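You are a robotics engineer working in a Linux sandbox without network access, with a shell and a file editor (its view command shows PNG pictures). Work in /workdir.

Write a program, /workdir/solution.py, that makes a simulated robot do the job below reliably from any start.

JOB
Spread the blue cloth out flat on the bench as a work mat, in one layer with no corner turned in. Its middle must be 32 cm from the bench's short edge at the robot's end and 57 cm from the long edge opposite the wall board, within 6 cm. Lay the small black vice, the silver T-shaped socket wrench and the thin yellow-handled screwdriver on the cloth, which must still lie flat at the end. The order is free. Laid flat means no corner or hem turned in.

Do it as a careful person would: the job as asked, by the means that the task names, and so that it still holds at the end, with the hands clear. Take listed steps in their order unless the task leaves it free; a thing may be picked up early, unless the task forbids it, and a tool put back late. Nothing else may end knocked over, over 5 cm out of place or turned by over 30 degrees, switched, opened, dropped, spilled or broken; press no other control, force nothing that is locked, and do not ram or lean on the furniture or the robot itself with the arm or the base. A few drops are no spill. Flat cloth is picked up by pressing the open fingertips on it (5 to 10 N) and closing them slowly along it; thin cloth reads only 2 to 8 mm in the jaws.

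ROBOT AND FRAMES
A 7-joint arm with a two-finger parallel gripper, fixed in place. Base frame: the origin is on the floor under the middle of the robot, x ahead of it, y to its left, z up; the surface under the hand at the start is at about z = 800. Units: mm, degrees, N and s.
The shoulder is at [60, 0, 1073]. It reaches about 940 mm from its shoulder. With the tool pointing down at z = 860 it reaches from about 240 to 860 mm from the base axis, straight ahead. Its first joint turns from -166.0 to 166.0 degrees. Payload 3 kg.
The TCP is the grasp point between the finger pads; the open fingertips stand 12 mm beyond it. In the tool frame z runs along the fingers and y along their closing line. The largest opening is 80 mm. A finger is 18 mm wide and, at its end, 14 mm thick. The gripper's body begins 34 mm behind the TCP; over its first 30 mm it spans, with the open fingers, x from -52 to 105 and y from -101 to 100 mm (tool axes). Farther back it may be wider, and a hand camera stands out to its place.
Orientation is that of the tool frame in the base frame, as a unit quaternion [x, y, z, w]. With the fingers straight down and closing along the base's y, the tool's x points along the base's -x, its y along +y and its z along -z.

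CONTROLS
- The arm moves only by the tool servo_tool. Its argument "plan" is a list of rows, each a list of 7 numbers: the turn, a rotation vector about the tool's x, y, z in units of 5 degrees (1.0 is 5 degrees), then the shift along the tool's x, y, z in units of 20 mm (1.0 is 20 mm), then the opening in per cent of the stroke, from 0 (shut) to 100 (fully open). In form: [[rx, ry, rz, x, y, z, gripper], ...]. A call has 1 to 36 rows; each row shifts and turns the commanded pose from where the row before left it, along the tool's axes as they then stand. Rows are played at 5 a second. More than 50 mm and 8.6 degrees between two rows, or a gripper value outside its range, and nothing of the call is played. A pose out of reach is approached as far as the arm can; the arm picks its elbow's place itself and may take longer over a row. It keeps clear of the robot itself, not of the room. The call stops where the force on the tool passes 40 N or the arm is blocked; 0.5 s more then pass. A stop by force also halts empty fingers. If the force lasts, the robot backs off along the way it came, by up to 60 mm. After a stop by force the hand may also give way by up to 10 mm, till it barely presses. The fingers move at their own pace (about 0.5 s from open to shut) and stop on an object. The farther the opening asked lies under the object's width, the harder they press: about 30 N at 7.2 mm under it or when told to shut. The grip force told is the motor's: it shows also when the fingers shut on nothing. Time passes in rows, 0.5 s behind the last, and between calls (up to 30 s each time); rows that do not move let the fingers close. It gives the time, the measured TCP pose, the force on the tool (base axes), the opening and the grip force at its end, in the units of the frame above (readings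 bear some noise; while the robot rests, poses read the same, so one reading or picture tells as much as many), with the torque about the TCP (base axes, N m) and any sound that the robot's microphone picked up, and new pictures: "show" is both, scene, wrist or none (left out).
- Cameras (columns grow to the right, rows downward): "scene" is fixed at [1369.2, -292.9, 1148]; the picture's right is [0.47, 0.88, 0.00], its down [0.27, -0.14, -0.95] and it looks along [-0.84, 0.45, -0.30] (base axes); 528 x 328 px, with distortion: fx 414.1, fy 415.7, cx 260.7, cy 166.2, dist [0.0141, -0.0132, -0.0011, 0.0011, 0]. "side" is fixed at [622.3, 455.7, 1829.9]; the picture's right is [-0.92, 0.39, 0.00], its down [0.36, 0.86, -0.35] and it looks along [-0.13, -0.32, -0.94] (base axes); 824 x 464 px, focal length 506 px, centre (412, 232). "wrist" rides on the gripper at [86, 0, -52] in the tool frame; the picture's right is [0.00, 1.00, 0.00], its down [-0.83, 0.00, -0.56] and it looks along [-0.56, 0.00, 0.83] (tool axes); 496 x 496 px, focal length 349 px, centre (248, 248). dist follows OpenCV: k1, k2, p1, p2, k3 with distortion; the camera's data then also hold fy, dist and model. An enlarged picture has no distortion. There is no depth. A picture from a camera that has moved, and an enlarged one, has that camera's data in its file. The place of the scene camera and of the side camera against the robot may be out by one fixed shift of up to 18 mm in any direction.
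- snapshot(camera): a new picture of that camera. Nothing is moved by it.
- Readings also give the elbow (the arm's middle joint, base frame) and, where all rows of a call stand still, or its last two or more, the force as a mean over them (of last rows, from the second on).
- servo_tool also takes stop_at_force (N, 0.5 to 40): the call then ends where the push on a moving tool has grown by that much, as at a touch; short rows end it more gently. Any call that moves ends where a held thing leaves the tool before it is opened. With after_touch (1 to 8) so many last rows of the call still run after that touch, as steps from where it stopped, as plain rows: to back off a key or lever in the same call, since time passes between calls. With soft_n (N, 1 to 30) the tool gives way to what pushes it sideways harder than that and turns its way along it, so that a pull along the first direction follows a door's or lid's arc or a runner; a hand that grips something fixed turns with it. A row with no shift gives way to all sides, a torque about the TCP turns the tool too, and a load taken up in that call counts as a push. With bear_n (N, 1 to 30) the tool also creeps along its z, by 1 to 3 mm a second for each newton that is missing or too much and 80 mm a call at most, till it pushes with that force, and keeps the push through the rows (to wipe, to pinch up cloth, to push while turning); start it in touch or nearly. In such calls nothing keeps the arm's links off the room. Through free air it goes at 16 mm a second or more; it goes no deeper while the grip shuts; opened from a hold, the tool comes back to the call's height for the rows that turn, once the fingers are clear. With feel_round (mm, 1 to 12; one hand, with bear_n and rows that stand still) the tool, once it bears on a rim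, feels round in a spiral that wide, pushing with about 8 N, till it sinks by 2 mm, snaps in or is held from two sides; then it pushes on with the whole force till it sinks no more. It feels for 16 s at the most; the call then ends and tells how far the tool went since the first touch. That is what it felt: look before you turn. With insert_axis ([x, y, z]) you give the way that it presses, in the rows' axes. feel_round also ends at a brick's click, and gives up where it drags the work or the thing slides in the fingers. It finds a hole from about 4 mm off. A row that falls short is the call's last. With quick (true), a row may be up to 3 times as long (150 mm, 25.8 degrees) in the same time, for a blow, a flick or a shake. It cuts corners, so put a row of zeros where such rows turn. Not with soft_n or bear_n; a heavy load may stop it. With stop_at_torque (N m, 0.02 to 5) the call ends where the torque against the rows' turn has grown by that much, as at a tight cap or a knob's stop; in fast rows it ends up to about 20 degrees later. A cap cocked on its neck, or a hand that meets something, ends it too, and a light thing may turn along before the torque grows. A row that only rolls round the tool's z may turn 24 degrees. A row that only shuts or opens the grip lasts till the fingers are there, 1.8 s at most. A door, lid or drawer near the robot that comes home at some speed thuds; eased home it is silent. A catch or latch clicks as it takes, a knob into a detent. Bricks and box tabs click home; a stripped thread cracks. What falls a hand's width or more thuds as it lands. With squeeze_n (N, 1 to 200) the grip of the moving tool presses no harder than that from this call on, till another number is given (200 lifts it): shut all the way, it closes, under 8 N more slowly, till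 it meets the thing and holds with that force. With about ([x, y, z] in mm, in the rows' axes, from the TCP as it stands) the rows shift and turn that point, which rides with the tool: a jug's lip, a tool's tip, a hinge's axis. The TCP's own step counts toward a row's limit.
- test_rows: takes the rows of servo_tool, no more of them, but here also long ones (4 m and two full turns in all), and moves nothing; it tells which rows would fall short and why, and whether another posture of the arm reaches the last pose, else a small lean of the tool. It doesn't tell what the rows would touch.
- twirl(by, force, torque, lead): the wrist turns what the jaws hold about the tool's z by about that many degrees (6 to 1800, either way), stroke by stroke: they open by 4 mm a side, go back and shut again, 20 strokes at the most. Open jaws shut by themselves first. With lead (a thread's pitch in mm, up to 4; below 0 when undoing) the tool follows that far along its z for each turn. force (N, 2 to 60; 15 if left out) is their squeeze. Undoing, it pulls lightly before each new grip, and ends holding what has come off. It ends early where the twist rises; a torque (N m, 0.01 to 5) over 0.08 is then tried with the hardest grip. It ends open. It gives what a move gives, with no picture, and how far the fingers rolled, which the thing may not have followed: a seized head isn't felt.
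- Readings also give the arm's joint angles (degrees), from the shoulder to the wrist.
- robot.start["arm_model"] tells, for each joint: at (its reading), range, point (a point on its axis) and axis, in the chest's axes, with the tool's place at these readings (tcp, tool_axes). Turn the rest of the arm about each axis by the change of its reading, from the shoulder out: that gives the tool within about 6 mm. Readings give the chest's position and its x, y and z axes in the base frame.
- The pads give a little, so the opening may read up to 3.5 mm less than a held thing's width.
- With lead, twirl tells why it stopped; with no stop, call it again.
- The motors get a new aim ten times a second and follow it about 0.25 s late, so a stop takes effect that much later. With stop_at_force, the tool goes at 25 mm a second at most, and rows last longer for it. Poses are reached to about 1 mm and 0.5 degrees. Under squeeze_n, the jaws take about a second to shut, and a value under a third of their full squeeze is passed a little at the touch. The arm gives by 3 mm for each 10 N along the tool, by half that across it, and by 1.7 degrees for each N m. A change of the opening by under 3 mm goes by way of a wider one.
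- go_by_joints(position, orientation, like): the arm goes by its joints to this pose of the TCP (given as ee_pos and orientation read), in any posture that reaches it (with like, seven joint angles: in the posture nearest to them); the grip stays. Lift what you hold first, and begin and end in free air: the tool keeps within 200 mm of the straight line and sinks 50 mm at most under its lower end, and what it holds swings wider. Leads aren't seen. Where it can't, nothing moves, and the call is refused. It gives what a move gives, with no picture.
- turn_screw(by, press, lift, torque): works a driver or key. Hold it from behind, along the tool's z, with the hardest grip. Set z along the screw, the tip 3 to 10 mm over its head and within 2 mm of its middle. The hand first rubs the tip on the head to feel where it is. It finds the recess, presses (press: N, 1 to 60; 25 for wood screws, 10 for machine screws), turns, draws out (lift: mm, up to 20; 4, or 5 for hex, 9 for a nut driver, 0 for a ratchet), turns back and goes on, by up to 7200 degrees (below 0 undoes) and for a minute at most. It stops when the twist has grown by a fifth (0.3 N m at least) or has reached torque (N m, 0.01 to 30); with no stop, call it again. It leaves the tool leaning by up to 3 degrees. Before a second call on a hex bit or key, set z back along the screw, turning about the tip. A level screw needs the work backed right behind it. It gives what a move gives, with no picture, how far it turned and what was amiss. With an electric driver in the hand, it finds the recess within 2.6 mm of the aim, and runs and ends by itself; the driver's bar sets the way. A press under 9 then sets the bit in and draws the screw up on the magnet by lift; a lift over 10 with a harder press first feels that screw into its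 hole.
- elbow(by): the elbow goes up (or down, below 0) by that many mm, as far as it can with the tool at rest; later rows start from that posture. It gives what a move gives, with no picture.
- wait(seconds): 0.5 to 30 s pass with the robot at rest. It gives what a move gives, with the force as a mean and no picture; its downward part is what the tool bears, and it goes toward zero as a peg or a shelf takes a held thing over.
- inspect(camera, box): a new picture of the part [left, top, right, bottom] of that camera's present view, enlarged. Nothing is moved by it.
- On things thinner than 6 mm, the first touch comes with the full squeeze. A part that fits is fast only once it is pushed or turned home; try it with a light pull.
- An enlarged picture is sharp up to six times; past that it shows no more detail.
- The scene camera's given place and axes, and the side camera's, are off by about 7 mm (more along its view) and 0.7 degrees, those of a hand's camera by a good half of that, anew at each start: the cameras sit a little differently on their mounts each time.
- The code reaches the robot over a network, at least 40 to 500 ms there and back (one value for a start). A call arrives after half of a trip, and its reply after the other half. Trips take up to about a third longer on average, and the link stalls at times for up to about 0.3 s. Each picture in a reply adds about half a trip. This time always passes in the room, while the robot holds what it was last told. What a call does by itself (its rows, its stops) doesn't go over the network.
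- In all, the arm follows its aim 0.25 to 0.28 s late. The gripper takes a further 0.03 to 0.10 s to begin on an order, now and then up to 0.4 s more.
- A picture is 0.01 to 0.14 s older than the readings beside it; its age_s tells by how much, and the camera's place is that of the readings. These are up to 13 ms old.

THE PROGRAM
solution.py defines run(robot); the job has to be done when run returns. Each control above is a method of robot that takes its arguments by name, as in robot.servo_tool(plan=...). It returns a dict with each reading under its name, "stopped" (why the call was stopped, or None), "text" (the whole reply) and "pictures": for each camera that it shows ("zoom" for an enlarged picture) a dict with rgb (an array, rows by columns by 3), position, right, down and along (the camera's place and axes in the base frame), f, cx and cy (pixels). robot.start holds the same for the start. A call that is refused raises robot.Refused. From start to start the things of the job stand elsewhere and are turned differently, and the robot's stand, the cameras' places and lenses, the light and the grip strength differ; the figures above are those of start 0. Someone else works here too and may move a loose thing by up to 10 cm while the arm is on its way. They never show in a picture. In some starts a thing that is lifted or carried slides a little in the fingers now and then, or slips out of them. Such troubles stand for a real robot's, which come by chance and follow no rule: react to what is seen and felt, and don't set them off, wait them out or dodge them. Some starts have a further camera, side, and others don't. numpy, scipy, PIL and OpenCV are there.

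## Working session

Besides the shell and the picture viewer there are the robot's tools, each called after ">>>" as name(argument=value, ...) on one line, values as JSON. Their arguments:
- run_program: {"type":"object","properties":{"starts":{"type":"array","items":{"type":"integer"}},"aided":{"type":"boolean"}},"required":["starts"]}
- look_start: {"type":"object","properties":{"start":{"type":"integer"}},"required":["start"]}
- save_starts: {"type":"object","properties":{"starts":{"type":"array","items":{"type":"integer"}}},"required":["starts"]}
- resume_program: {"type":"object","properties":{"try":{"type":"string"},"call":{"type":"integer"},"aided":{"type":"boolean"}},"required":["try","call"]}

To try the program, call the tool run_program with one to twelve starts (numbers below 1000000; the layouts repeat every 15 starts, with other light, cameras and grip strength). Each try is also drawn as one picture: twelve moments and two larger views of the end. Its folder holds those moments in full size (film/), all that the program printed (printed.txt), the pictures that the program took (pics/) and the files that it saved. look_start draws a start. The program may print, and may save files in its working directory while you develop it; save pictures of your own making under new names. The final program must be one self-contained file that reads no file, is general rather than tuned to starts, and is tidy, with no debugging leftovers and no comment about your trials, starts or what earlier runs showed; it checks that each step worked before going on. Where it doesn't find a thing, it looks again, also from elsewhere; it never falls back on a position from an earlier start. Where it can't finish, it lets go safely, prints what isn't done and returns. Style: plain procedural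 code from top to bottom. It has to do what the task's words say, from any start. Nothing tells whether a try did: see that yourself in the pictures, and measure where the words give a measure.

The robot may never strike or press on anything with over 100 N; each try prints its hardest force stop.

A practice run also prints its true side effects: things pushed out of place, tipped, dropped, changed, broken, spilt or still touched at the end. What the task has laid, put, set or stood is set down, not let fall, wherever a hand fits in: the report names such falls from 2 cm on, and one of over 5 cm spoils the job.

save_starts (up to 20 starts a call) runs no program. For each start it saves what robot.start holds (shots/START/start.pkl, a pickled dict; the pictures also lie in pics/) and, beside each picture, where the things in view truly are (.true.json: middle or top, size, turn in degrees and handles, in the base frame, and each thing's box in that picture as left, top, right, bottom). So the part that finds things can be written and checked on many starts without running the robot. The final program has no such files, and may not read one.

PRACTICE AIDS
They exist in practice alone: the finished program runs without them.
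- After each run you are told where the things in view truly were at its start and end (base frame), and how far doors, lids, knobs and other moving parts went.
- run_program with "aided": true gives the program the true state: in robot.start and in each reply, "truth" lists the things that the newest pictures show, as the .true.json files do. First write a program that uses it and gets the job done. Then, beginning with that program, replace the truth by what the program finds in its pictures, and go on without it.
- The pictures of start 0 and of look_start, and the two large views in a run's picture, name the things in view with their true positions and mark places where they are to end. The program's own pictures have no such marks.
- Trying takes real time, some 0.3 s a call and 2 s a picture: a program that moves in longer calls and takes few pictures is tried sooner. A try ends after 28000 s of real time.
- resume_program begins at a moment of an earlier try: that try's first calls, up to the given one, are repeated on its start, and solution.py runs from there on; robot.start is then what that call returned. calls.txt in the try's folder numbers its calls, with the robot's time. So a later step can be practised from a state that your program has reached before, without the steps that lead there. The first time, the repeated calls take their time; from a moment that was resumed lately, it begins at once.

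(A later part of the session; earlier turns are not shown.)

```bash
cd /workdir; ls; ls dev runs; cat dev/main.py
```

```text
dev
pics
runs
shots
solution.py
start0
dev:
aided.py
base.py
build.sh
cal.py
cal2.py
e1.py
e2.py
ev1.py
ev2.py
ev3.py
ev4.py
ev5.py
layout.py
m_scene0.png
m_scene1.png
m_side0.png
m_side1.png
m_side2.png
m_wrist0.png
m_wrist1.png
main.py
main_v0.py
mont.py
o.png
o1.py
o2.py
o3.py
rep.sh
stage.py
stage_keys.py
util.py
v1.py
vis.py
wrap.py

runs:
002_start1
003_start0
004_start7
005_start2
005_start3
005_start5
005_start6
006_start1
006_start4
007_start10
007_start11
007_start8
007_start9
008_start10
008_start11
008_start12
008_start3
009_start1
009_start10
009_start12
009_start2
009_start5
009_start7
"""Slide the blue cloth to its place on the bench and lay the vice, wrench and screwdriver on it.

Everything is found with the wrist camera. Lengths are mm and angles degrees, in the base frame.
The hand's attitude is a yaw (at 0 the camera is on the -x side of the fingers) and a pitch
(above 0 the fingers swing toward the camera's side, at 34 the camera looks straight down).
"""
import itertools
from types import SimpleNamespace

import cv2
import numpy as np
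from scipy import fft, ndimage
from scipy.optimize import least_squares
from scipy.spatial.transform import Rotation

BENCH_Z = 800.0
FROM_SHORT_EDGE, FROM_LONG_EDGE = 320.0, 570.0
MOST_OFFSET = 30.0          # how far off that place the cloth may be aimed to keep clear of things
PLACE_TOLERANCE = 45.0      # the job's 60 mm, less a margin for measuring
CLOTH_SIDE, CLOTH_THICK = 210.0, 4.0
CARRY_LIFT = 38.0
TRIES = 12                  # for each thing and step

SHOULDER = np.array([60.0, 0.0, 1073.0])
UPPER_ARM, FOREARM = 327.0, 393.0
LEAST_SPAN, MOST_SPAN = 260.0, 705.0        # from the shoulder to the wrist
CAMERA = np.array([86.0, 0.0, -52.0])
CAMERA_DOWN, CAMERA_ALONG = np.array([-0.83, 0.0, -0.56]), np.array([-0.56, 0.0, 0.83])
MAP_HALF, MAP_RES, EDGE_BLUR = 700.0, 2.0, 5.0
PITCHES = (0, 5, -5, 10, -10, 15, -15, 20, 25, -20, 30, 35)


def box(x0, x1, y0, y1, z0, z1=None):
    z1 = z0 if z1 is None else z1
    return np.array([(x0, y0, z0), (x1, y0, z1), (x1, y1, z1), (x0, y1, z0)], float)


# Each tool in its own frame, x along its length. parts: outlines with their heights; groups: the
# parts that must each be seen; least: the match asked of outline, colour and weakest group;
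# grips: places along x, best first; headroom: how far over the bench the fingertips still hold it;
# slot: its x, y and turn on the cloth.
TOOLS = {
    "vice": dict(
        parts=[box(-1, 17, -22, 22, 14), box(17, 45, 8, 22, 14), box(17, 45, -22, -9, 14),
               np.array([(-45, 14, 9), (-1, 9, 13), (-1, 20.5, 13), (-45, 16, 9)]),
               np.array([(-45, -16, 9), (-1, -20.5, 13), (-1, -9, 13), (-45, -14, 9)]),
               box(30.5, 37.5, -40, -22, 8), box(27, 41, -54, -40, 8)],
        groups=[0, 0, 0, 1, 1, 2, 2], colour="silver", coloured=[6], least=(0.42, 0.4, 0.28),
        grips=[7, 13, -8], width=44, openings=[66, 60, 54], skews=[0], headroom=9, slot=(34, 42, 90)),
    "wrench": dict(
        parts=[box(-90, -69, -44, -12, 13), box(-88, -71, -12, 30, 13), box(-71, 88, -4, 4, 10, 3)],
        groups=[0, 1, 2], colour="silver", coloured=[0, 1, 2], least=(0.66, 0.68, 0.33),
        grips=[-35, -48, -20, -5], width=8, openings=[30, 22, 16], skews=[0, -12, -24], headroom=3.5, slot=(1, -46, 0)),
    "screwdriver": dict(
        parts=[box(-81, -8, -4, 4, 4), box(-8, 80, -1.5, 1.5, 3)],
        groups=[0, 1], colour="yellow", coloured=[0], least=(0.64, 0.66, 0.5),
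        grips=[-35, -22, -50, -62, -74], width=7, openings=[28, 21, 15], skews=[0, -12, -24], headroom=3.5, slot=(-3, -8, -9)),
}


class CannotFinish(Exception):
    pass


# ---------------------------------------------------------------- plane geometry

def unit(angle):
    return np.array([np.cos(np.radians(angle)), np.sin(np.radians(angle))])


def turned(points, angle):
    c, s = unit(angle)
    return np.asarray(points, float) @ np.array([[c, s], [-s, c]])


def bearing(vector):
    return np.degrees(np.arctan2(vector[1], vector[0]))


def wrap(angle, middle=0.0, period=360.0):
    return (angle - middle + period / 2) % period - period / 2 + middle


def above(xy, z):
    return np.array([xy[0], xy[1], z], float)


def distance(a, b):
    return float(np.linalg.norm(np.subtract(a, b)))


def depth_in(polygon, points):
    """How far each point lies inside the polygon (below 0: outside)."""
    polygon = np.float32(polygon)
    return np.array([cv2.pointPolygonTest(polygon, (float(p[0]), float(p[1])), True) for p in points])


def hull(points):
    return cv2.convexHull(np.float32(points))[:, 0].astype(float)


def square(xy, yaw):
    return xy + turned(CLOTH_SIDE / 2 * np.array([(1, 1), (-1, 1), (-1, -1), (1, -1)]), yaw)


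def placed(points, pose):
    """Points of a tool's own frame in the base frame; side -1 is the tool lying on its other face."""
    return pose["xy"] + turned(points[:, :2] * (1, pose["side"]), pose["yaw"])


def make_probes(tool):
    """Points on a tool's rim with their normals and groups, and points in and beside its coloured parts."""
    rim, normal, group, core, flank = [], [], [], [], []
    for k, part in enumerate(tool["parts"]):
        others = [other[:, :2] for other in tool["parts"] if other is not part]
        for a, b in zip(part, np.roll(part, -1, 0)):
            length = distance(a[:2], b[:2])
            out = np.array([b[1] - a[1], a[0] - b[0], 0]) / length
            count = int(length / 2)
            for p in a + (np.arange(count)[:, None] + 0.5) / count * (b - a):
                at_rim, beside = np.max([depth_in(other, [p, p + 6 * out]) for other in others], 0)
                if at_rim > -0.5:
                    continue
                rim.append(p)
                normal.append(complex(*out[:2]) ** 2)
                group.append(tool["groups"][k])
                if k in tool["coloured"]:
                    core.append(p - 3 * out)
                    if beside < -4:
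                        flank.append(p + 6 * out)
    return SimpleNamespace(rim=np.array(rim), normal=np.array(normal), group=np.array(group),
                           core=np.array(core), flank=np.array(flank))


PROBES = {name: make_probes(tool) for name, tool in TOOLS.items()}


def rim_of(name, pose):
    return placed(PROBES[name].rim, pose)


def finger_prints(opening):
    """Points that the open fingertips cover, from the middle between them."""
    return np.array([(x, side * (opening / 2 + y)) for x in (-9, 0, 9) for y in (0, 7, 14) for side in (-1, 1)])


# ---------------------------------------------------------------- pictures

def project(pic, points):
    ray = np.asarray(points, float) - pic["position"]
    scale = pic["f"] / np.maximum(ray @ pic["along"], 1.0)
    return pic["cx"] - 0.5 + scale * (ray @ pic["right"]), pic["cy"] - 0.5 + scale * (ray @ pic["down"])


def on_bench(pic, pixels):
    slopes = (np.reshape(pixels, (-1, 2)) + 0.5 - (pic["cx"], pic["cy"])) / pic["f"]
    ray = pic["along"] + slopes @ np.array([pic["right"], pic["down"]])
    return (pic["position"] + ray * (BENCH_Z - pic["position"][2]) / ray[:, 2:])[:, :2]


def clear_of_fingers(pic, opening):
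    mask = np.zeros(pic["rgb"].shape[:2], np.uint8)
    for side in (-1, 1):
        ray = np.array([(x, side * (opening / 2 + y), z) for x in (-11, 11)
                        for y, z in ((0, 12), (15, 12), (0, -30), (42, -30))]) - CAMERA
        slopes = np.c_[ray[:, 1], ray @ CAMERA_DOWN] / (ray @ CAMERA_ALONG)[:, None]
        cv2.fillConvexPoly(mask, np.int32(hull(slopes * pic["f"] + (pic["cx"], pic["cy"]))), 1)
    return 1 - cv2.dilate(mask, np.ones((31, 31), np.uint8))


def remounted(pic, mount):
    """The picture with its camera shifted and turned by mount (3 shifts, 3 turns, in its own axes)."""
    frame = np.array([pic["right"], pic["down"], pic["along"]]).T
    right, down, along = (frame @ Rotation.from_rotvec(mount[3:], degrees=True).as_matrix()).T
    return dict(pic, position=pic["position"] + frame @ mount[:3], right=right, down=down, along=along)


def fit_mount(pics):
    """The camera's mounting error: the one with which the pictures agree on the bench top."""
    sift = cv2.SIFT_create(1500, contrastThreshold=0.008, enable_precise_upscale=True)
    marks = []
    for pic in pics:
        keys, codes = sift.detectAndCompute(cv2.cvtColor(pic["rgb"], cv2.COLOR_RGB2GRAY), pic["clear"])
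        if keys:
            marks.append((pic, np.array([key.pt for key in keys]), codes))
    pairs = []
    for (a, at_a, codes_a), (b, at_b, codes_b) in itertools.combinations(marks, 2):
        alike = cv2.BFMatcher(crossCheck=True).match(codes_a, codes_b)
        p, q = at_a[[m.queryIdx for m in alike]], at_b[[m.trainIdx for m in alike]]
        near = np.linalg.norm(on_bench(a, p) - on_bench(b, q), axis=1) < 30
        if near.sum() >= 5:
            pairs.append((a, p[near], b, q[near]))

    def gaps(mount):
        return np.concatenate([on_bench(remounted(a, mount), p) - on_bench(remounted(b, mount), q)
                               for a, p, b, q in pairs])

    mount, usual = np.zeros(6), np.array([3, 3, 8, 0.4, 0.4, 0.4])
    for scale in (8, 4, 3, 2, 1.5, 1.5) if pairs else ():
        weight = 1 / np.hypot(1, np.linalg.norm(gaps(mount), axis=1, keepdims=True) / scale)
        mount = least_squares(lambda m: np.r_[(weight * gaps(m)).ravel() / 3, m / usual], mount, x_scale=usual).x
    return mount


def top_view(pic, z, res, middle=None, half=None):
    """The picture redrawn from straight above, true to scale at height z; columns are x, rows y."""
    height = pic["position"][2] - z
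    middle = on_bench(pic, (pic["cx"], pic["cy"]))[0] if middle is None else np.asarray(middle)
    half = height if half is None else half
    steps = np.arange(-half, half + res / 2, res)
    x, y = np.meshgrid(middle[0] + steps, middle[1] + steps)
    u, v = np.float32(project(pic, np.dstack([x, y, np.full(x.shape, z)])))
    rgb = cv2.GaussianBlur(np.float32(pic["rgb"]), (0, 0), max(0.5, 0.4 * res * pic["f"] / height))
    valid = cv2.erode(cv2.remap(pic["clear"], u, v, cv2.INTER_NEAREST), np.ones((3, 3), np.uint8))
    return SimpleNamespace(rgb=cv2.remap(rgb, u, v, cv2.INTER_LINEAR, borderMode=cv2.BORDER_REPLICATE),
                           valid=valid > 0, origin=middle - half, res=res, z=z, xy=np.dstack([x, y]))


def gradients(top):
    """Relative change of each colour channel per pixel, as x + iy."""
    level = np.log(top.rgb + 15)
    return (cv2.Scharr(level, -1, 1, 0) + 1j * cv2.Scharr(level, -1, 0, 1)) / 32 * top.valid[..., None]


def edge_field(top, floor):
    """Edge directions at twice their angle, so that light on dark equals dark on light; size 0 to 1."""
    slope = gradients(top)
    return (slope * slope).mean(2) / ((abs(slope) ** 2).mean(2) + floor ** 2)


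def colour_field(top, colour):
    """How blue, yellow or silver (grey and lighter than its surroundings) each place is, 0 to 1."""
    r, g, b = np.moveaxis(top.rgb + 10, 2, 0)
    if colour == "blue":
        cues = [(b - r) / (b + r) / 0.12 - 1]
    elif colour == "yellow":
        cues = [(np.minimum(r, 1.25 * g) - b) / (r + b) / 0.2 - 0.7, r / 50 - 1.2]
    else:
        low, high = top.rgb.min(2) + 10, top.rgb.max(2) + 10
        around = cv2.medianBlur(np.uint8(np.minimum(low, 255)), 2 * int(30 / top.res) + 1)
        cues = [2 * np.log(low / around), 5 * low / high - 2.2]
    return np.clip(cues, 0, 1).prod(0) * top.valid


# ---------------------------------------------------------------- finding the bench

def edge_points(pic):
    """Places of the edges in a picture, were they on the bench top, and their normals toward the dark."""
    top = top_view(pic, BENCH_Z, MAP_RES)
    slope = ndimage.gaussian_filter(gradients(top).mean(2), 1.0)
    on_edge = cv2.Canny(np.int16(slope.real * 1000), np.int16(slope.imag * 1000), 15, 30, L2gradient=True) > 0
    return top.xy[on_edge], -np.c_[slope.real[on_edge], slope.imag[on_edge]] / abs(slope[on_edge])[:, None]


def agreed_lengths(edges, angle, offsets):
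    """For lines with this normal, the length of edge on them that more than one picture shows.

    Lines of the floor shift from picture to picture; those of the bench top stay.
    """
    counts = []
    for points, normals in edges:
        facing = points[normals @ unit(angle) > 0.97]
        count = np.histogram(facing @ unit(angle), np.r_[offsets - 1, offsets[-1] + 1])[0]
        counts.append(ndimage.maximum_filter1d(np.convolve(count, np.ones(3), "same"), 5))
    return MAP_RES * (np.sum(counts, 0) - np.max(counts, 0))


def near_edge(edges, angles, farthest):
    """The long straight edge of the dark bench top that faces the robot: (normal's angle, offset) or None."""
    offsets = np.arange(100, 800, 2.0)
    lengths = np.array([agreed_lengths(edges, a, offsets) * (offsets < farthest(a)) for a in angles])
    row, column = np.unravel_index(lengths.argmax(), lengths.shape)
    if lengths[row, column] < 150:
        return None
    angle, offset = angles[row], offsets[column]
    points, normals = (np.concatenate(part) for part in zip(*edges))
    for band in (10, 6, 4):
        on_line = points[(abs(points @ unit(angle) - offset) < band) & (normals @ unit(angle) > 0.97)]
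        dx, dy, x, y = cv2.fitLine(np.float32(on_line), cv2.DIST_HUBER, 0, 0.01, 0.001).ravel()
        angle = wrap(bearing((dx, dy)) + 90, angle, 180)
        offset = unit(angle) @ (x, y)
    return angle, offset


def free_corner(edges, angle, offset):
    """The corner where the near edge ends at the open long edge, on the right; None if it isn't seen."""
    across, along = unit(angle), unit(angle + 90)
    sideways = np.arange(-1100, 100, 2.0)
    front = np.concatenate([p[(abs(p @ across - offset) < 6) & (n @ across > 0.95)] @ along for p, n in edges])
    covered = np.histogram(front, np.arange(-1500, 501, 10))[0] > 1
    summed = lambda upto: np.interp(upto, np.arange(-1490, 501, 10), 10 * np.cumsum(covered))
    before, beyond = summed(sideways + 200) - summed(sideways), summed(sideways - 20) - summed(sideways - 320)
    inside = [(p[keep], n[keep]) for p, n in edges for keep in [abs(p @ across - offset - 250) < 250]]
    length = agreed_lengths(inside, angle + 90, sideways)
    score = ndimage.gaussian_filter1d(length, 2) * (length > 100) * (before > 60) * (beyond < 80)
    return across * offset + along * sideways[score.argmax()] if score.any() else None


# ---------------------------------------------------------------- finding the cloth and the tools

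def see_cloth(pic):
    """The cloth, if the picture shows the whole of it, with whatever lies on it."""
    top = top_view(pic, BENCH_Z + CLOTH_THICK, 1.0)
    blue = cv2.morphologyEx(np.uint8(colour_field(top, "blue") > 0.5), cv2.MORPH_OPEN, np.ones((5, 5), np.uint8))
    blue = cv2.morphologyEx(blue, cv2.MORPH_CLOSE, cv2.getStructuringElement(cv2.MORPH_ELLIPSE, (27, 27)))
    well_inside = ndimage.minimum_filter(top.valid, 7, mode="constant")
< truncated lines 374-697 >
...aken.any():
        return np.full(taken.shape, MAP_HALF)
    return MAP_RES * (ndimage.distance_transform_edt(~taken) - ndimage.distance_transform_edt(taken))


def least_room(job, room, points):
    at = cells(job, points)
    return ndimage.map_coordinates(room, [at[..., 1], at[..., 0]], order=1).min(-1)


def clutter_map(job, pics, margin):
    """Where the pictures show nothing at all, or edges that are over margin away from the job's own things."""
    seen, marked = 0, 0
    for pic in pics:
        top = top_view(pic, BENCH_Z + 2, MAP_RES, job.goal, MAP_HALF)
        seen = seen + top.valid
        marked = marked + ndimage.maximum_filter(abs(gradients(top)).max(2) > 0.07, 3)
    own = shapes(job.tools) + ([job.cloth["outline"]] if job.cloth else [])
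    return (2 * marked >= seen) & (room_map(map_of(job, own)) > margin)


def swept_by_cloth(job, target):
    return hull(np.r_[job.cloth["outline"], square(target, job.bench_yaw)])


def in_the_way(job, target):
    swept = swept_by_cloth(job, target)
    return [name for name, pose in job.tools.items()
            if pose and depth_in(swept, rim_of(name, pose)[::3]).max() > -12]


def choose_target(job):
    """The place for the cloth: near to the one asked for, and lying on or against as little as possible."""
    def cost(target):
        covered = (job.clutter & map_of(job, [square(target, job.bench_yaw)])).sum() * MAP_RES ** 2
        return distance(target, job.goal) + 50 * len(in_the_way(job, target)) + covered / 70

    offsets = [o for o in itertools.product(range(-30, 31, 5), repeat=2) if np.hypot(*o) <= MOST_OFFSET]
    return min((job.goal + turned(offset, job.bench_yaw) for offset in offsets), key=cost)


def choose_parking(job, name, target):
    """A free spot of the bench near the tool, off the cloth's way, with room for the fingers."""
    tool, now = TOOLS[name], job.tools[name]
    bench = job.corner + turned([(15, 15), (2000, 15), (2000, 2000), (15, 2000)], job.bench_yaw)
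    others = shapes({other: pose for other, pose in job.tools.items() if other != name})
    room = room_map(job.clutter | ~map_of(job, [bench]) | map_of(job, others + [swept_by_cloth(job, target)]))
    needed = np.r_[PROBES[name].rim[::3, :2], finger_prints(tool["openings"][0]) + (tool["grips"][0], 0)]
    spots = job.goal + np.array(list(itertools.product(range(-500, 501, 20), repeat=2)))
    spots = spots[abs(np.linalg.norm(spots - SHOULDER[:2], axis=1) - 540) < 160]
    options = []
    for twist in (0, 90, 180, 270):
        yaw = job.bench_yaw + twist
        free = least_room(job, room, spots[:, None] + placed(needed, dict(now, xy=0, yaw=yaw)))
        cost = np.linalg.norm(spots - now["xy"], axis=1) + abs(wrap(yaw - now["yaw"])) / 3 - 25 * np.minimum(free, 28)
        options.append((cost.min(), dict(now, xy=spots[cost.argmin()], yaw=yaw)))
    return min(options, key=lambda option: option[0])[1]


def nominal_slot(job, name):
    x, y, twist = TOOLS[name]["slot"]
    yaw = wrap(job.cloth["yaw"], job.bench_yaw, 90)
    side = job.tools[name]["side"] if job.tools[name] else 1
    return dict(xy=job.cloth["xy"] + turned((x, y), yaw), yaw=yaw + twist, side=side)


def choose_slot(job, name):
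    """The roomiest pose near the tool's slot, given what lies on the cloth and what is still to come."""
    tool, slot = TOOLS[name], nominal_slot(job, name)
    lying = {other: pose for other, pose in job.tools.items() if other != name}
    coming = {other: nominal_slot(job, other) for other in lying if not on_cloth(job, other)}
    taken = map_of(job, shapes(lying) + shapes(coming))
    room, finger_room = room_map(taken | ~map_of(job, [job.cloth["outline"]])), room_map(taken)
    prints = finger_prints(tool["width"] + 12) + (tool["grips"][0], 0)
    spots = slot["xy"] + np.array(list(itertools.product(range(-24, 25, 2), repeat=2)))
    options = []
    for twist in range(-12, 13, 3):
        pose = dict(slot, xy=0, yaw=slot["yaw"] + twist)
        free = np.minimum(least_room(job, room, spots[:, None] + rim_of(name, pose)),
                          least_room(job, finger_room, spots[:, None] + placed(prints, pose)) + 5)
        cost = 0.15 * (np.linalg.norm(spots - slot["xy"], axis=1) + abs(twist)) - free
        options.append((cost.min(), dict(pose, xy=spots[cost.argmin()], free=free[cost.argmin()])))
    return min(options, key=lambda option: option[0])[1]


def on_cloth(job, name):
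    """Whether the tool lies wholly on the cloth and across no other tool."""
    pose = job.tools[name]
    if not pose or not job.cloth:
        return False
    rim = rim_of(name, pose)[::2]
    others = shapes({other: at for other, at in job.tools.items() if other != name})
    return depth_in(job.cloth["outline"], rim).min() > 1 and all(depth_in(part, rim).max() < 1.5 for part in others)


def earlier_grasps(job, name):
    """The grasps that were tried on the tool where it lies now."""
    return [grasp for xy, grasp in job.tried if distance(xy, job.tools[name]["xy"]) < 15]


def choose_grasp(job, name, goal, clutter=None):
    """Where and how to hold the tool so that the fingers have room and the arm reaches both ends of the carry.

    At the limit of the wrist's roll, thin tools are taken askew: the jaws turn them as they shut.
    """
    tool, pose = TOOLS[name], job.tools[name]
    room = room_map(map_of(job, shapes({other: at for other, at in job.tools.items() if other != name})))
    if clutter is not None:
        room = np.minimum(room, room_map(clutter) + EDGE_BLUR)
    tried = [(grasp.grip, grasp.opening) for grasp in earlier_grasps(job, name)]
    options = []
    for grip, flip, skew in itertools.product(tool["grips"], (0, 180), tool["skews"]):
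        start, end = (at["xy"] + grip * unit(at["yaw"]) for at in (pose, goal))
        yaws = usable_yaw(pose["yaw"] + flip + skew, start), usable_yaw(goal["yaw"] + flip, end)
        pitch = next((pitch for pitch in PITCHES if reachable(above(start, BENCH_Z + 13), yaws[0], pitch)
                      and reachable(above(end, BENCH_Z + 17), yaws[1], pitch)), None)
        for opening in () if pitch is None else tool["openings"][:1 if skew else None]:
            free = least_room(job, room, start + turned(finger_prints(opening), yaws[0]))
            cost = (5 * tool["grips"].index(grip) + 1.5 * (tool["openings"][0] - opening) + abs(pitch) + 3 * abs(skew)
                    + (abs(yaws[0] - job.yaw) + abs(yaws[1] - yaws[0])) / 30
                    - 40 * np.clip(free, -3, 2) + 30 * tried.count((grip, opening)))
            options.append(SimpleNamespace(cost=cost, start=start, end=end, yaws=yaws, flip=flip, pitch=pitch,
                                           grip=grip, opening=opening))
    return min(options, key=lambda option: option.cost, default=None)


# ---------------------------------------------------------------- handling

def support_z(job, xy):
    return BENCH_Z + (CLOTH_THICK if job.cloth and depth_in(job.cloth["outline"], [xy])[0] > -5 else 0)


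def holds(job, name):
    return abs(job.reply["gripper_width"] - TOOLS[name]["width"]) < 0.1 * TOOLS[name]["width"] + 3


def ease_aside(job):
    """Spread the fingers slowly while one rests on a neighbouring thing, which moves it off by a few mm."""
    widths = np.arange(job.opening + 4, min(80, job.opening + 25), 4)
    job.reply = job.robot.servo_tool(plan=[[0.0] * 6 + [width / 0.8] for width in widths], bear_n=3, show="none")
    job.opening = widths[-1]


def pick_up(job, name, grasp):
    """Close the fingers on the tool just over what it lies on, if it is still there, and lift it."""
    tool, support = TOOLS[name], support_z(job, grasp.start)
    touch_z = support + tip_drop(grasp.pitch)
    earlier = len(earlier_grasps(job, name))
    job.tried.append((job.tools[name]["xy"], grasp))
    if not (go(job, above(grasp.start, touch_z + 70), grasp.yaws[0], grasp.pitch, grasp.opening)
            and go(job, above(grasp.start, touch_z + 27))):
        return False
    landed = feel_down(job, grasp.start, touch_z)
    go(job, above(grasp.start, hand(job)[2] + (2.0 if support > BENCH_Z else 1.0)), show="wrist")
    if not matches(name, fit_tool(name, picture(job), job.tools[name]), 0.8 / (1 + earlier / 2)):
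        return False
    if landed > tool["headroom"]:
        if 1 <= earlier <= 3:
            ease_aside(job)
        return False
    set_jaws(job, 0)
    if not holds(job, name):
        set_jaws(job, min(grasp.opening, job.reply["gripper_width"] + 14))
        return False
    job.held, job.held_over = name, hand(job)[2] - support
    return go(job, above(grasp.start, hand(job)[2] + CARRY_LIFT), step=13) and holds(job, name)


def put_down(job, xy, insist=True):
    """Lower what is held till it rests and let go. Unless insisting, keep it if it lands on something high."""
    rest_z = support_z(job, xy) + job.held_over
    if holds(job, job.held) and hand(job)[2] > rest_z + 24:
        go(job, above(xy, rest_z + 22), step=13)
    if holds(job, job.held) and feel_down(job, xy, rest_z) > 14 and not insist and holds(job, job.held):
        return False
    set_jaws(job, min(80, job.reply["gripper_width"] + 12))
    job.held = None
    return True


def carry(job, name, choose_goal):
    """One try at moving a tool. The next look shows how it went."""
    grasp = choose_grasp(job, name, choose_goal()) if job.tools[name] else None
    pose = look_for(job, name, grasp and grasp.yaws[0])
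    goal = choose_goal()
    grasp = choose_grasp(job, name, goal, clutter_map(job, [picture(job)], 7) if earlier_grasps(job, name) else None)
    if not grasp:
        raise CannotFinish(f"the {name} is out of reach")
    if pick_up(job, name, grasp):
        height = hand(job)[2]
        if go(job, above(grasp.end, height), grasp.yaws[1], step=30) and not put_down(job, grasp.end, insist=False):
            go(job, above(grasp.end, height), step=13)
            go(job, above(grasp.start, height), grasp.yaws[0], step=30)
        yaw = job.yaw - grasp.flip
        job.tools[name] = pose = dict(pose, xy=hand(job)[:2] - grasp.grip * unit(yaw), yaw=yaw)
    if job.held:
        put_down(job, hand(job)[:2])
    job.lost_at[name] = pose
    rise(job)


def cloth_unmoved(job):
    """Whether the blue in the newest picture still fills the cloth's outline and no more."""
    top = top_view(picture(job), BENCH_Z + CLOTH_THICK, 4.0, hand(job)[:2], 120)
    depth = depth_in(job.cloth["outline"], top.xy[top.valid])
    blue = colour_field(top, "blue")[top.valid] > 0.5
    return (blue != (depth > 0))[abs(depth) > 7].mean() < 0.04


def slide_cloth(job, target):
    """Draw the cloth along the bench under two fingertips by its leading hem, which keeps it spread."""
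    cloth = job.cloth
    way = bearing(target - cloth["xy"])
    lead, twist = wrap(cloth["yaw"], way, 90), wrap(job.bench_yaw - cloth["yaw"], 0, 90)
    hold = turned((CLOTH_SIDE / 2 - 29, 0.7 * (way - lead)), lead)
    start, end = cloth["xy"] + hold, target + turned(hold, twist)
    touch_z = BENCH_Z + CLOTH_THICK + tip_drop(0)
    options = [(yaw, pitch) for pitch in (0, 10, 20) for yaw in
               sorted((usable_yaw(lead + flip, start) for flip in (0, 180)), key=lambda yaw: abs(yaw - job.yaw))
               if reachable(above(start, touch_z), yaw, pitch) and reachable(above(end, touch_z), yaw + twist, pitch)]
    if not options:
        raise CannotFinish("the cloth is out of reach")
    yaw, pitch = options[0]
    if (go(job, above(start, touch_z + 80), yaw, pitch, 80, show="wrist") and cloth_unmoved(job)
            and go(job, above(start, touch_z + 24)) and abs(feel_down(job, start, touch_z, show="wrist")) < 6
            and cloth_unmoved(job)):
        go(job, above(end, hand(job)[2]), yaw + twist, step=15, bear_n=4)
        job.cloth = dict(cloth, xy=cloth["xy"] + hand(job)[:2] - start)
    rise(job)


# ---------------------------------------------------------------- the job

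def count_try(job, step):
    job.tries[step] = job.tries.get(step, 0) + 1
    if job.tries[step] > TRIES:
        raise CannotFinish(f"could not {step}")


def spread_cloth(job):
    """Clear the way, then slide the cloth to its place."""
    while True:
        for name in TOOLS:
            if not job.tools[name]:
                look_for(job, name)
        if not job.cloth:
            look_for(job, "cloth")
        target = choose_target(job)
        if not in_the_way(job, target):
            look_for(job, "cloth", job.bench_yaw + 90)
            if distance(job.cloth["xy"], target) < 12 and lies_flat(job.cloth):
                return
        if in_the_way(job, target):
            name = in_the_way(job, target)[0]
            count_try(job, f"move the {name} out of the cloth's way")
            carry(job, name, lambda: choose_parking(job, name, target))
            look_for(job, name)
        else:
            count_try(job, "lay the cloth flat in its place")
            slide_cloth(job, target)


def next_tool(job):
    """A tool that isn't on the cloth yet, the one last handled first, or else the one that takes up its room."""
    def off_slot(name):
        return np.linalg.norm(rim_of(name, job.tools[name]) - rim_of(name, nominal_slot(job, name)), axis=1).mean()

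    laid = [name for name in TOOLS if on_cloth(job, name)]
    name = next(name for name in [job.last_handled, *TOOLS] if name and name not in laid)
    return max(laid, key=off_slot) if laid and choose_slot(job, name)["free"] < 1 else name


def still_to_do(job):
    missing = [f"the {name} is not on the cloth" for name in TOOLS if not on_cloth(job, name)]
    if not job.cloth or job.goal is None or distance(job.cloth["xy"], job.goal) > PLACE_TOLERANCE:
        missing.append("the cloth is not in its place")
    if job.cloth and not lies_flat(job.cloth):
        missing.append("the cloth does not lie flat")
    return missing


def work(job):
    job.yaw, job.pitch = hand_angles(job)
    survey(job)
    while still_to_do(job):
        if not job.cloth or distance(job.cloth["xy"], job.goal) > PLACE_TOLERANCE or not lies_flat(job.cloth):
            spread_cloth(job)
            continue
        name = job.last_handled = next_tool(job)
        count_try(job, f"lay the {name} on the cloth")
        carry(job, name, lambda: choose_slot(job, name))
        look_for(job, "cloth", job.bench_yaw)


def run(robot):
    job = SimpleNamespace(robot=robot, reply=robot.start, yaw=0.0, pitch=0.0, opening=80.0,
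                          mount=np.zeros(6), goal=None, cloth=None, tools=dict.fromkeys(TOOLS), lost_at={},
                          held=None, last_handled=None, tried=[], tries={})
    try:
        work(job)
        print("Done: the cloth lies flat, %.0f mm from its place, with the three tools on it."
              % distance(job.cloth["xy"], job.goal))
    except (CannotFinish, robot.Refused) as reason:
        if job.held:
            put_down(job, hand(job)[:2])
        rise(job, 150)
        print(f"Not finished: {reason}; " + ", ".join(still_to_do(job)) + ".")
```

```bash
cd /workdir; sed -n 262,440p dev/main.py
```

```text
        facing = points[normals @ unit(angle) > 0.97]
        count = np.histogram(facing @ unit(angle), np.r_[offsets - 1, offsets[-1] + 1])[0]
        counts.append(ndimage.maximum_filter1d(np.convolve(count, np.ones(3), "same"), 5))
    return MAP_RES * (np.sum(counts, 0) - np.max(counts, 0))


def near_edge(edges, angles, farthest):
    """The long straight edge of the dark bench top that faces the robot: (normal's angle, offset) or None."""
    offsets = np.arange(100, 800, 2.0)
    lengths = np.array([agreed_lengths(edges, a, offsets) * (offsets < farthest(a)) for a in angles])
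    row, column = np.unravel_index(lengths.argmax(), lengths.shape)
    if lengths[row, column] < 150:
        return None
    angle, offset = angles[row], offsets[column]
    points, normals = (np.concatenate(part) for part in zip(*edges))
    for band in (10, 6, 4):
        on_line = points[(abs(points @ unit(angle) - offset) < band) & (normals @ unit(angle) > 0.97)]
        dx, dy, x, y = cv2.fitLine(np.float32(on_line), cv2.DIST_HUBER, 0, 0.01, 0.001).ravel()
        angle = wrap(bearing((dx, dy)) + 90, angle, 180)
        offset = unit(angle) @ (x, y)
    return angle, offset


def free_corner(edges, angle, offset):
    """The corner where the near edge ends at the open long edge, on the right; None if it isn't seen."""
    across, along = unit(angle), unit(angle + 90)
    sideways = np.arange(-1100, 100, 2.0)
    front = np.concatenate([p[(abs(p @ across - offset) < 6) & (n @ across > 0.95)] @ along for p, n in edges])
    covered = np.histogram(front, np.arange(-1500, 501, 10))[0] > 1
    summed = lambda upto: np.interp(upto, np.arange(-1490, 501, 10), 10 * np.cumsum(covered))
    before, beyond = summed(sideways + 200) - summed(sideways), summed(sideways - 20) - summed(sideways - 320)
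    inside = [(p[keep], n[keep]) for p, n in edges for keep in [abs(p @ across - offset - 250) < 250]]
    length = agreed_lengths(inside, angle + 90, sideways)
    score = ndimage.gaussian_filter1d(length, 2) * (length > 100) * (before > 60) * (beyond < 80)
    return across * offset + along * sideways[score.argmax()] if score.any() else None


# ---------------------------------------------------------------- finding the cloth and the tools

def see_cloth(pic):
    """The cloth, if the picture shows the whole of it, with whatever lies on it."""
    top = top_view(pic, BENCH_Z + CLOTH_THICK, 1.0)
    blue = cv2.morphologyEx(np.uint8(colour_field(top, "blue") > 0.5), cv2.MORPH_OPEN, np.ones((5, 5), np.uint8))
    blue = cv2.morphologyEx(blue, cv2.MORPH_CLOSE, cv2.getStructuringElement(cv2.MORPH_ELLIPSE, (27, 27)))
    well_inside = ndimage.minimum_filter(top.valid, 7, mode="constant")
    found = []
    for contour in cv2.findContours(blue, cv2.RETR_EXTERNAL, cv2.CHAIN_APPROX_NONE)[0]:
        outline = hull(top.origin + contour[:, 0])
        area = cv2.moments(np.float32(outline))
        if 0.4 < area["m00"] / CLOTH_SIDE ** 2 < 1.3 and well_inside[contour[:, 0, 1], contour[:, 0, 0]].all():
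            sides = (np.roll(outline, -1, 0) - outline) @ (1, 1j)
            found.append(dict(xy=np.array([area["m10"], area["m01"]]) / area["m00"], outline=outline,
                              yaw=np.angle(np.sum(sides ** 4 / abs(sides) ** 3), deg=True) / 4,
                              share=area["m00"] / CLOTH_SIDE ** 2))
    return min(found, key=lambda cloth: abs(cloth["share"] - 1), default=None)


def lies_flat(cloth):
    """Flat means that it covers its full area and reaches out to all four corners."""
    short = -depth_in(cloth["outline"], square(cloth["xy"], cloth["yaw"]))
    return cloth["share"] > 0.94 and short.max() < 14


def rough_poses(name, pic, count=6):
    """The best few matches of a tool's outline and colour, over all places and turns."""
    probes, top = PROBES[name], top_view(pic, BENCH_Z + 10, 2.0)
    size = len(top.valid)
    shape = (fft.next_fast_len(size + 50),) * 2
    fields = [edge_field(top, 0.05), colour_field(top, TOOLS[name]["colour"])]
    spectra = fft.fft2(np.complex64([ndimage.gaussian_filter(field, 0.7) for field in fields]), shape)
    best, best_yaw = np.full((size, size), -1.0), np.zeros((size, size))
    for yaw in range(0, 360, 4):
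        kernels = np.zeros((2, *shape), np.complex64)
        for k, points, weight in ((0, probes.rim, probes.normal * np.exp(2j * np.radians(yaw))),
                                  (1, probes.core, 0.5), (1, probes.flank, -0.5)):
            columns, rows = np.rint(turned(points[:, :2], yaw) / top.res).astype(int).T
            np.add.at(kernels[k], (rows, columns), weight / len(points))
        score = fft.ifft2((spectra * fft.fft2(kernels).conj()).sum(0)).real[:size, :size]
        best_yaw[score > best] = yaw
        best = np.maximum(best, score)
    peaks = np.argwhere(best == ndimage.maximum_filter(best, 7))
    peaks = peaks[np.argsort(-best[tuple(peaks.T)])[:count]]
    return [dict(xy=top.xy[r, c], yaw=best_yaw[r, c]) for r, c in peaks]


def fit_tool(name, pic, guess):
    """The best pose near a guess, with how much of the tool is in view and how well that part matches."""
    probes, top = PROBES[name], top_view(pic, BENCH_Z + 10, 1.0, guess["xy"], 115)
    edges = ndimage.gaussian_filter(edge_field(top, 0.03), 0.8)
    colour = colour_field(top, TOOLS[name]["colour"])
    nudges = np.array(list(itertools.product(range(-2, 3), repeat=3)))
    eye, height = complex(*pic["position"][:2]), pic["position"][2] - BENCH_Z

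    def sample(field, points, poses, side):
        at = poses[:, :2] @ [[1], [1j]] + np.exp(1j * np.radians(poses[:, 2:])) * (points[:, :2] @ (1, 1j * side))
        at = eye + (at - eye) * (height - 10) / (height - 2 - points[:, 2]) - complex(*top.origin)
        return ndimage.map_coordinates(field, [at.imag, at.real], order=1)

    def in_view(points, pose, side):
        return sample(np.float32(top.valid), points, pose[None], side)[0]

    def mean_seen(values, weights, unseen=0.0):
        return values @ weights / weights.sum() if weights.sum() > 10 else unseen

    fits = []
    for side in (1, -1):
        pose, normal = np.r_[guess["xy"], guess["yaw"]], probes.normal if side > 0 else probes.normal.conj()
        for step in (2.0, 1.0, 0.4):
            poses = pose + step * nudges
            facing = normal * np.exp(2j * np.radians(poses[:, 2:]))
            match = (sample(edges, probes.rim, poses, side) * facing.conj()).real
            core, flank = sample(colour, probes.core, poses, side), sample(colour, probes.flank, poses, side)
            k = np.argmax(match.mean(1) + 0.5 * (core.mean(1) - flank.mean(1)))
            pose = poses[k]
        seen = in_view(probes.rim, pose, side)
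        fits.append(dict(xy=pose[:2], yaw=pose[2], side=side, seen=seen.mean(), outline=mean_seen(match[k], seen),
                         paint=(mean_seen(core[k], in_view(probes.core, pose, side), 1.0)
                                - mean_seen(flank[k], in_view(probes.flank, pose, side))),
                         weakest=min(mean_seen(match[k], seen * (probes.group == g), 1.0) for g in set(probes.group))))
    return max(fits, key=quality)


def quality(fit):
    return fit["seen"] * (fit["outline"] + 0.5 * fit["paint"])


def matches(name, fit, share=1.0):
    return np.greater((fit["outline"], fit["paint"], fit["weakest"]), share * np.array(TOOLS[name]["least"])).all()


def convincing(name, fit):
    return fit["seen"] > 0.9 and matches(name, fit)


def see_tool(name, pic, last):
    """The tool's pose by this picture: the last one if that is out of view, None if the tool has gone."""
    if last:
        fit = fit_tool(name, pic, last)
        if fit["seen"] < 0.95:
            return last
        if convincing(name, fit) and distance(fit["xy"], last["xy"]) < 4:
            return fit
    fits = [fit_tool(name, pic, guess) for guess in rough_poses(name, pic) + ([last] if last else [])]
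    return max((fit for fit in fits if convincing(name, fit)), key=quality, default=None)


# ---------------------------------------------------------------- moving the arm

def attitude(yaw, pitch):
    return Rotation.from_euler("ZY", [yaw, 180 + pitch], degrees=True).as_matrix()


def usable_yaw(yaw, xy):
    """The same yaw, counted so that the last joint is nearest to the middle of its range."""
    return wrap(yaw, bearing(xy[:2] - SHOULDER[:2]) + 45)


def wrist_of(position, yaw, pitch):
    """Where the wrist is, from the shoulder, with the hand at that pose."""
    fingers = attitude(yaw, pitch)[:, 2]
    flange = position - 207 * fingers - SHOULDER
    outward = flange - (flange @ fingers) * fingers
    return flange - 88 * outward / np.linalg.norm(outward)


def reachable(position, yaw, pitch, least_bend=-20):
    """Whether the wrist is neither too near to the shoulder nor too far, within its roll and bent enough."""
    wrist = wrist_of(position, yaw, pitch)
    span = np.linalg.norm(wrist)
    if not (LEAST_SPAN < span < MOST_SPAN and -110 < yaw - bearing(wrist) < 204):
        return False
    forearm_dip = np.arccos((FOREARM ** 2 + span ** 2 - UPPER_ARM ** 2) / (2 * FOREARM * span))
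    return np.degrees(np.arccos(attitude(yaw, pitch)[:, 2] @ wrist / span) - forearm_dip) - 12 > least_bend


def path(start, end, step):
    """Poses (x, y, z, yaw, pitch) a row apart: a straight line, bent where that would be out of reach."""
    fewest = np.ceil(max(1, distance(start[:3], end[:3]) / step, distance(start[3:], end[3:]) / 8))
    for count in itertools.count(int(fewest)):
```

```bash
cd /workdir; sed -n 440,612p dev/main.py
```

```text
    for count in itertools.count(int(fewest)):
        poses = np.linspace(start, end, count + 1)
        for pose in poses[1:-1]:
            wrist = wrist_of(pose[:3], *pose[3:])
            span = np.linalg.norm(wrist)
            pose[:2] += unit(bearing(wrist)) * (np.clip(span, LEAST_SPAN - 12, MOST_SPAN + 4) - span)
        if np.linalg.norm(np.diff(poses[:, :3], axis=0), axis=1).max() < 49:
            return poses


def hand(job):
    return np.array(job.reply["ee_pos"], float)


def hand_angles(job):
    """The hand's yaw and pitch as measured; the last joint tells which full turn the yaw is in."""
    frame = Rotation.from_quat(job.reply["orientation"]).as_matrix()
    yaw = wrap(bearing(frame[:2, 1]) - 90, bearing(hand(job) - SHOULDER) - job.reply["joint angles"][6])
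    return np.array([yaw, np.degrees(np.arcsin(-frame[:2, 2] @ unit(yaw)))])


def go(job, position, yaw=None, pitch=None, opening=None, step=45.0, rest=0, show="none", **options):
    """Move step mm a row, then rest for some rows. Tells whether the hand got there without a stop."""
    job.yaw = job.yaw if yaw is None else yaw
    job.pitch = job.pitch if pitch is None else pitch
    job.opening = job.opening if opening is None else opening
    poses = path(np.r_[hand(job), hand_angles(job)], np.r_[position, job.yaw, job.pitch], step)
    frame, rows = Rotation.from_quat(job.reply["orientation"]).as_matrix(), []
    for before, pose in zip(poses, poses[1:]):
        then = attitude(*pose[3:])
        spin = Rotation.from_matrix(frame.T @ then).as_rotvec(degrees=True)
        rows.append(np.r_[spin / 5, frame.T @ (pose - before)[:3] / 20, job.opening / 0.8].tolist())
        frame = then
    rows += [[0.0] * 6 + [job.opening / 0.8]] * rest
    for first in range(0, len(rows), 36):
        last = first + 36 >= len(rows)
        job.reply = job.robot.servo_tool(plan=rows[first:first + 36], show=show if last else "none", **options)
        if job.reply["stopped"] or distance(hand(job), poses[min(first + 36, len(poses) - 1), :3]) > 25:
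            break
    if distance(hand_angles(job), (job.yaw, job.pitch)) > 3:
        job.yaw, job.pitch = hand_angles(job)
    return not job.reply["stopped"] and distance(hand(job), position) < 12


def set_jaws(job, opening):
    job.opening = opening
    job.reply = job.robot.servo_tool(plan=[[0.0] * 6 + [opening / 0.8]] * 2, show="none")
    return job.reply["gripper_width"]


def rise(job, height=75.0):
    """Straight up, till the fingers are clear of everything that lies on the bench."""
    if hand(job)[2] < BENCH_Z + height - 5:
        go(job, above(hand(job), BENCH_Z + height), step=25)


def feel_down(job, xy, z, show="none"):
    """Go down gently till something is touched near height z. Gives the height over z at which it ended."""
    for _ in range(3):
        before = hand(job)[2]
        go(job, above(xy, z - 8), step=2.5, stop_at_force=2.5, show=show)
        if hand(job)[2] < z + 3 or before - hand(job)[2] < 1.5:
            break
    return hand(job)[2] - z


def tip_drop(pitch):
    """How far the lowest corner of the fingertips lies under the TCP."""
    return unit(abs(pitch)) @ (12, 9)


def picture(job):
    if "wrist" not in (job.reply.get("pictures") or {}):
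        job.reply = dict(job.reply, pictures=job.robot.snapshot(camera="wrist")["pictures"])
    pic = job.reply["pictures"]["wrist"]
    return remounted(dict(pic, clear=clear_of_fingers(pic, job.reply["gripper_width"])), job.mount)


def view(job, xy, height, yaw=None, most_pitch=34):
    """A picture centred on xy from that height, as nearly from above as the arm can take it."""
    rise(job)
    radial = bearing(xy - SHOULDER[:2])
    yaws = [job.yaw if yaw is None else yaw, radial, radial + 180]
    pitches = [pitch for pitch in (34, 25, 15) if pitch <= most_pitch]
    for inward, wanted, pitch in itertools.product((0, 100, -100, 200, -200), yaws, pitches):
        frame, aim = attitude(wanted, pitch), xy - inward * unit(radial)
        sight = frame @ CAMERA_ALONG
        position = above(aim, BENCH_Z) + sight * height / sight[2] - frame @ CAMERA
        if reachable(position, usable_yaw(wanted, position), pitch, least_bend=25):
            go(job, position, usable_yaw(wanted, position), pitch, opening=80, rest=2, show="wrist")
            break
    return picture(job)


# ---------------------------------------------------------------- looking round

def take_in(job, pic):
    """Bring what is known of the cloth and the tools up to date with a picture."""
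    job.cloth = see_cloth(pic) or job.cloth
    for name in TOOLS:
        job.tools[name] = see_tool(name, pic, job.tools[name])


def survey(job):
    """Find the bench's two edges and from them the cloth's place; note what else lies about."""
    start = hand(job)[:2]
    heading, pics, edge = bearing(start), [], None
    for swing, radius, height in ((8, 470, 400), (-8, 570, 500), (-30, 500, 450), (30, 500, 450)):
        pics.append(view(job, radius * unit(heading + swing), height, heading + swing, 25))
        edge = near_edge([edge_points(pic) for pic in pics], heading + np.arange(-70, 70, 0.5),
                         lambda angle: start @ unit(angle) + 150)
        if edge:
            break
    if not edge:
        raise CannotFinish("the bench's short edge was not found")

    # Along that edge from left to right, then back from the far side; further views only if the corner is missed.
    angle, offset = edge
    stops = [(200, 400, 10), (230, 0, 0), (200, -420, -10), (330, -360, -10), (400, -140, 165),
             (170, -560, -25), (260, -620, -15), (150, -300, 0)]
    for count, (inward, left, twist) in enumerate(stops, 1):
        pics.append(view(job, turned((offset + inward, left), angle), 470, angle + twist, 25 if twist < 90 else 34))
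        if count < 5:
            continue
        if count == 5:
            job.mount = fit_mount(pics)
            pics = [remounted(pic, job.mount) for pic in pics]
        edges = [edge_points(pic) for pic in pics]
        edge = near_edge(edges, angle + np.arange(-4, 4.1, 0.25), lambda _: offset + 30)
        corner = free_corner(edges, *edge) if edge else None
        if corner is not None:
            break
    else:
        raise CannotFinish("the bench's long edge was not found")

    job.corner, job.bench_yaw = corner, edge[0]
    job.goal = corner + turned((FROM_SHORT_EDGE, FROM_LONG_EDGE), job.bench_yaw)
    job.cloth = next(filter(None, map(see_cloth, reversed(pics))), None)
    for name in TOOLS:
        job.tools[name] = max(filter(None, (see_tool(name, pic, None) for pic in pics[-4:])), key=quality, default=None)
    job.clutter = clutter_map(job, pics, 14)


def look_for(job, name, yaw=None):
    """Look at a thing from above. If it isn't where it was, look from higher up, then all over the bench."""
    last = job.cloth if name == "cloth" else job.tools[name] or job.lost_at.get(name)
    views = []
    if last:
        views = [(last["xy"], 370 if name == "cloth" else 300, yaw), (last["xy"], 430, job.bench_yaw + 90)]
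    for height, twist in ((430, 0), (330, 165)):
        views += [(job.goal + turned(spot, job.bench_yaw), height, job.bench_yaw + twist)
                  for spot in ((0, 0), (120, -200), (-130, -300), (-150, 150), (-130, 430), (130, 150))]
    for count, (xy, height, wanted) in enumerate(views):
        if name == "cloth":
            job.cloth = None
        elif count:
            job.tools[name] = None
        known = job.tools.get(name)
        take_in(job, view(job, xy, height, wanted))
        found = job.cloth if name == "cloth" else job.tools[name]
        if found and found is not known:
            if distance(found["xy"], xy) < 60:
                return found
            take_in(job, view(job, found["xy"], 370 if name == "cloth" else 300))
            found = job.cloth if name == "cloth" else job.tools[name]
            if found:
                return found
    raise CannotFinish(f"the {name} was not found")


# ---------------------------------------------------------------- choosing places

def cells(job, points):
```

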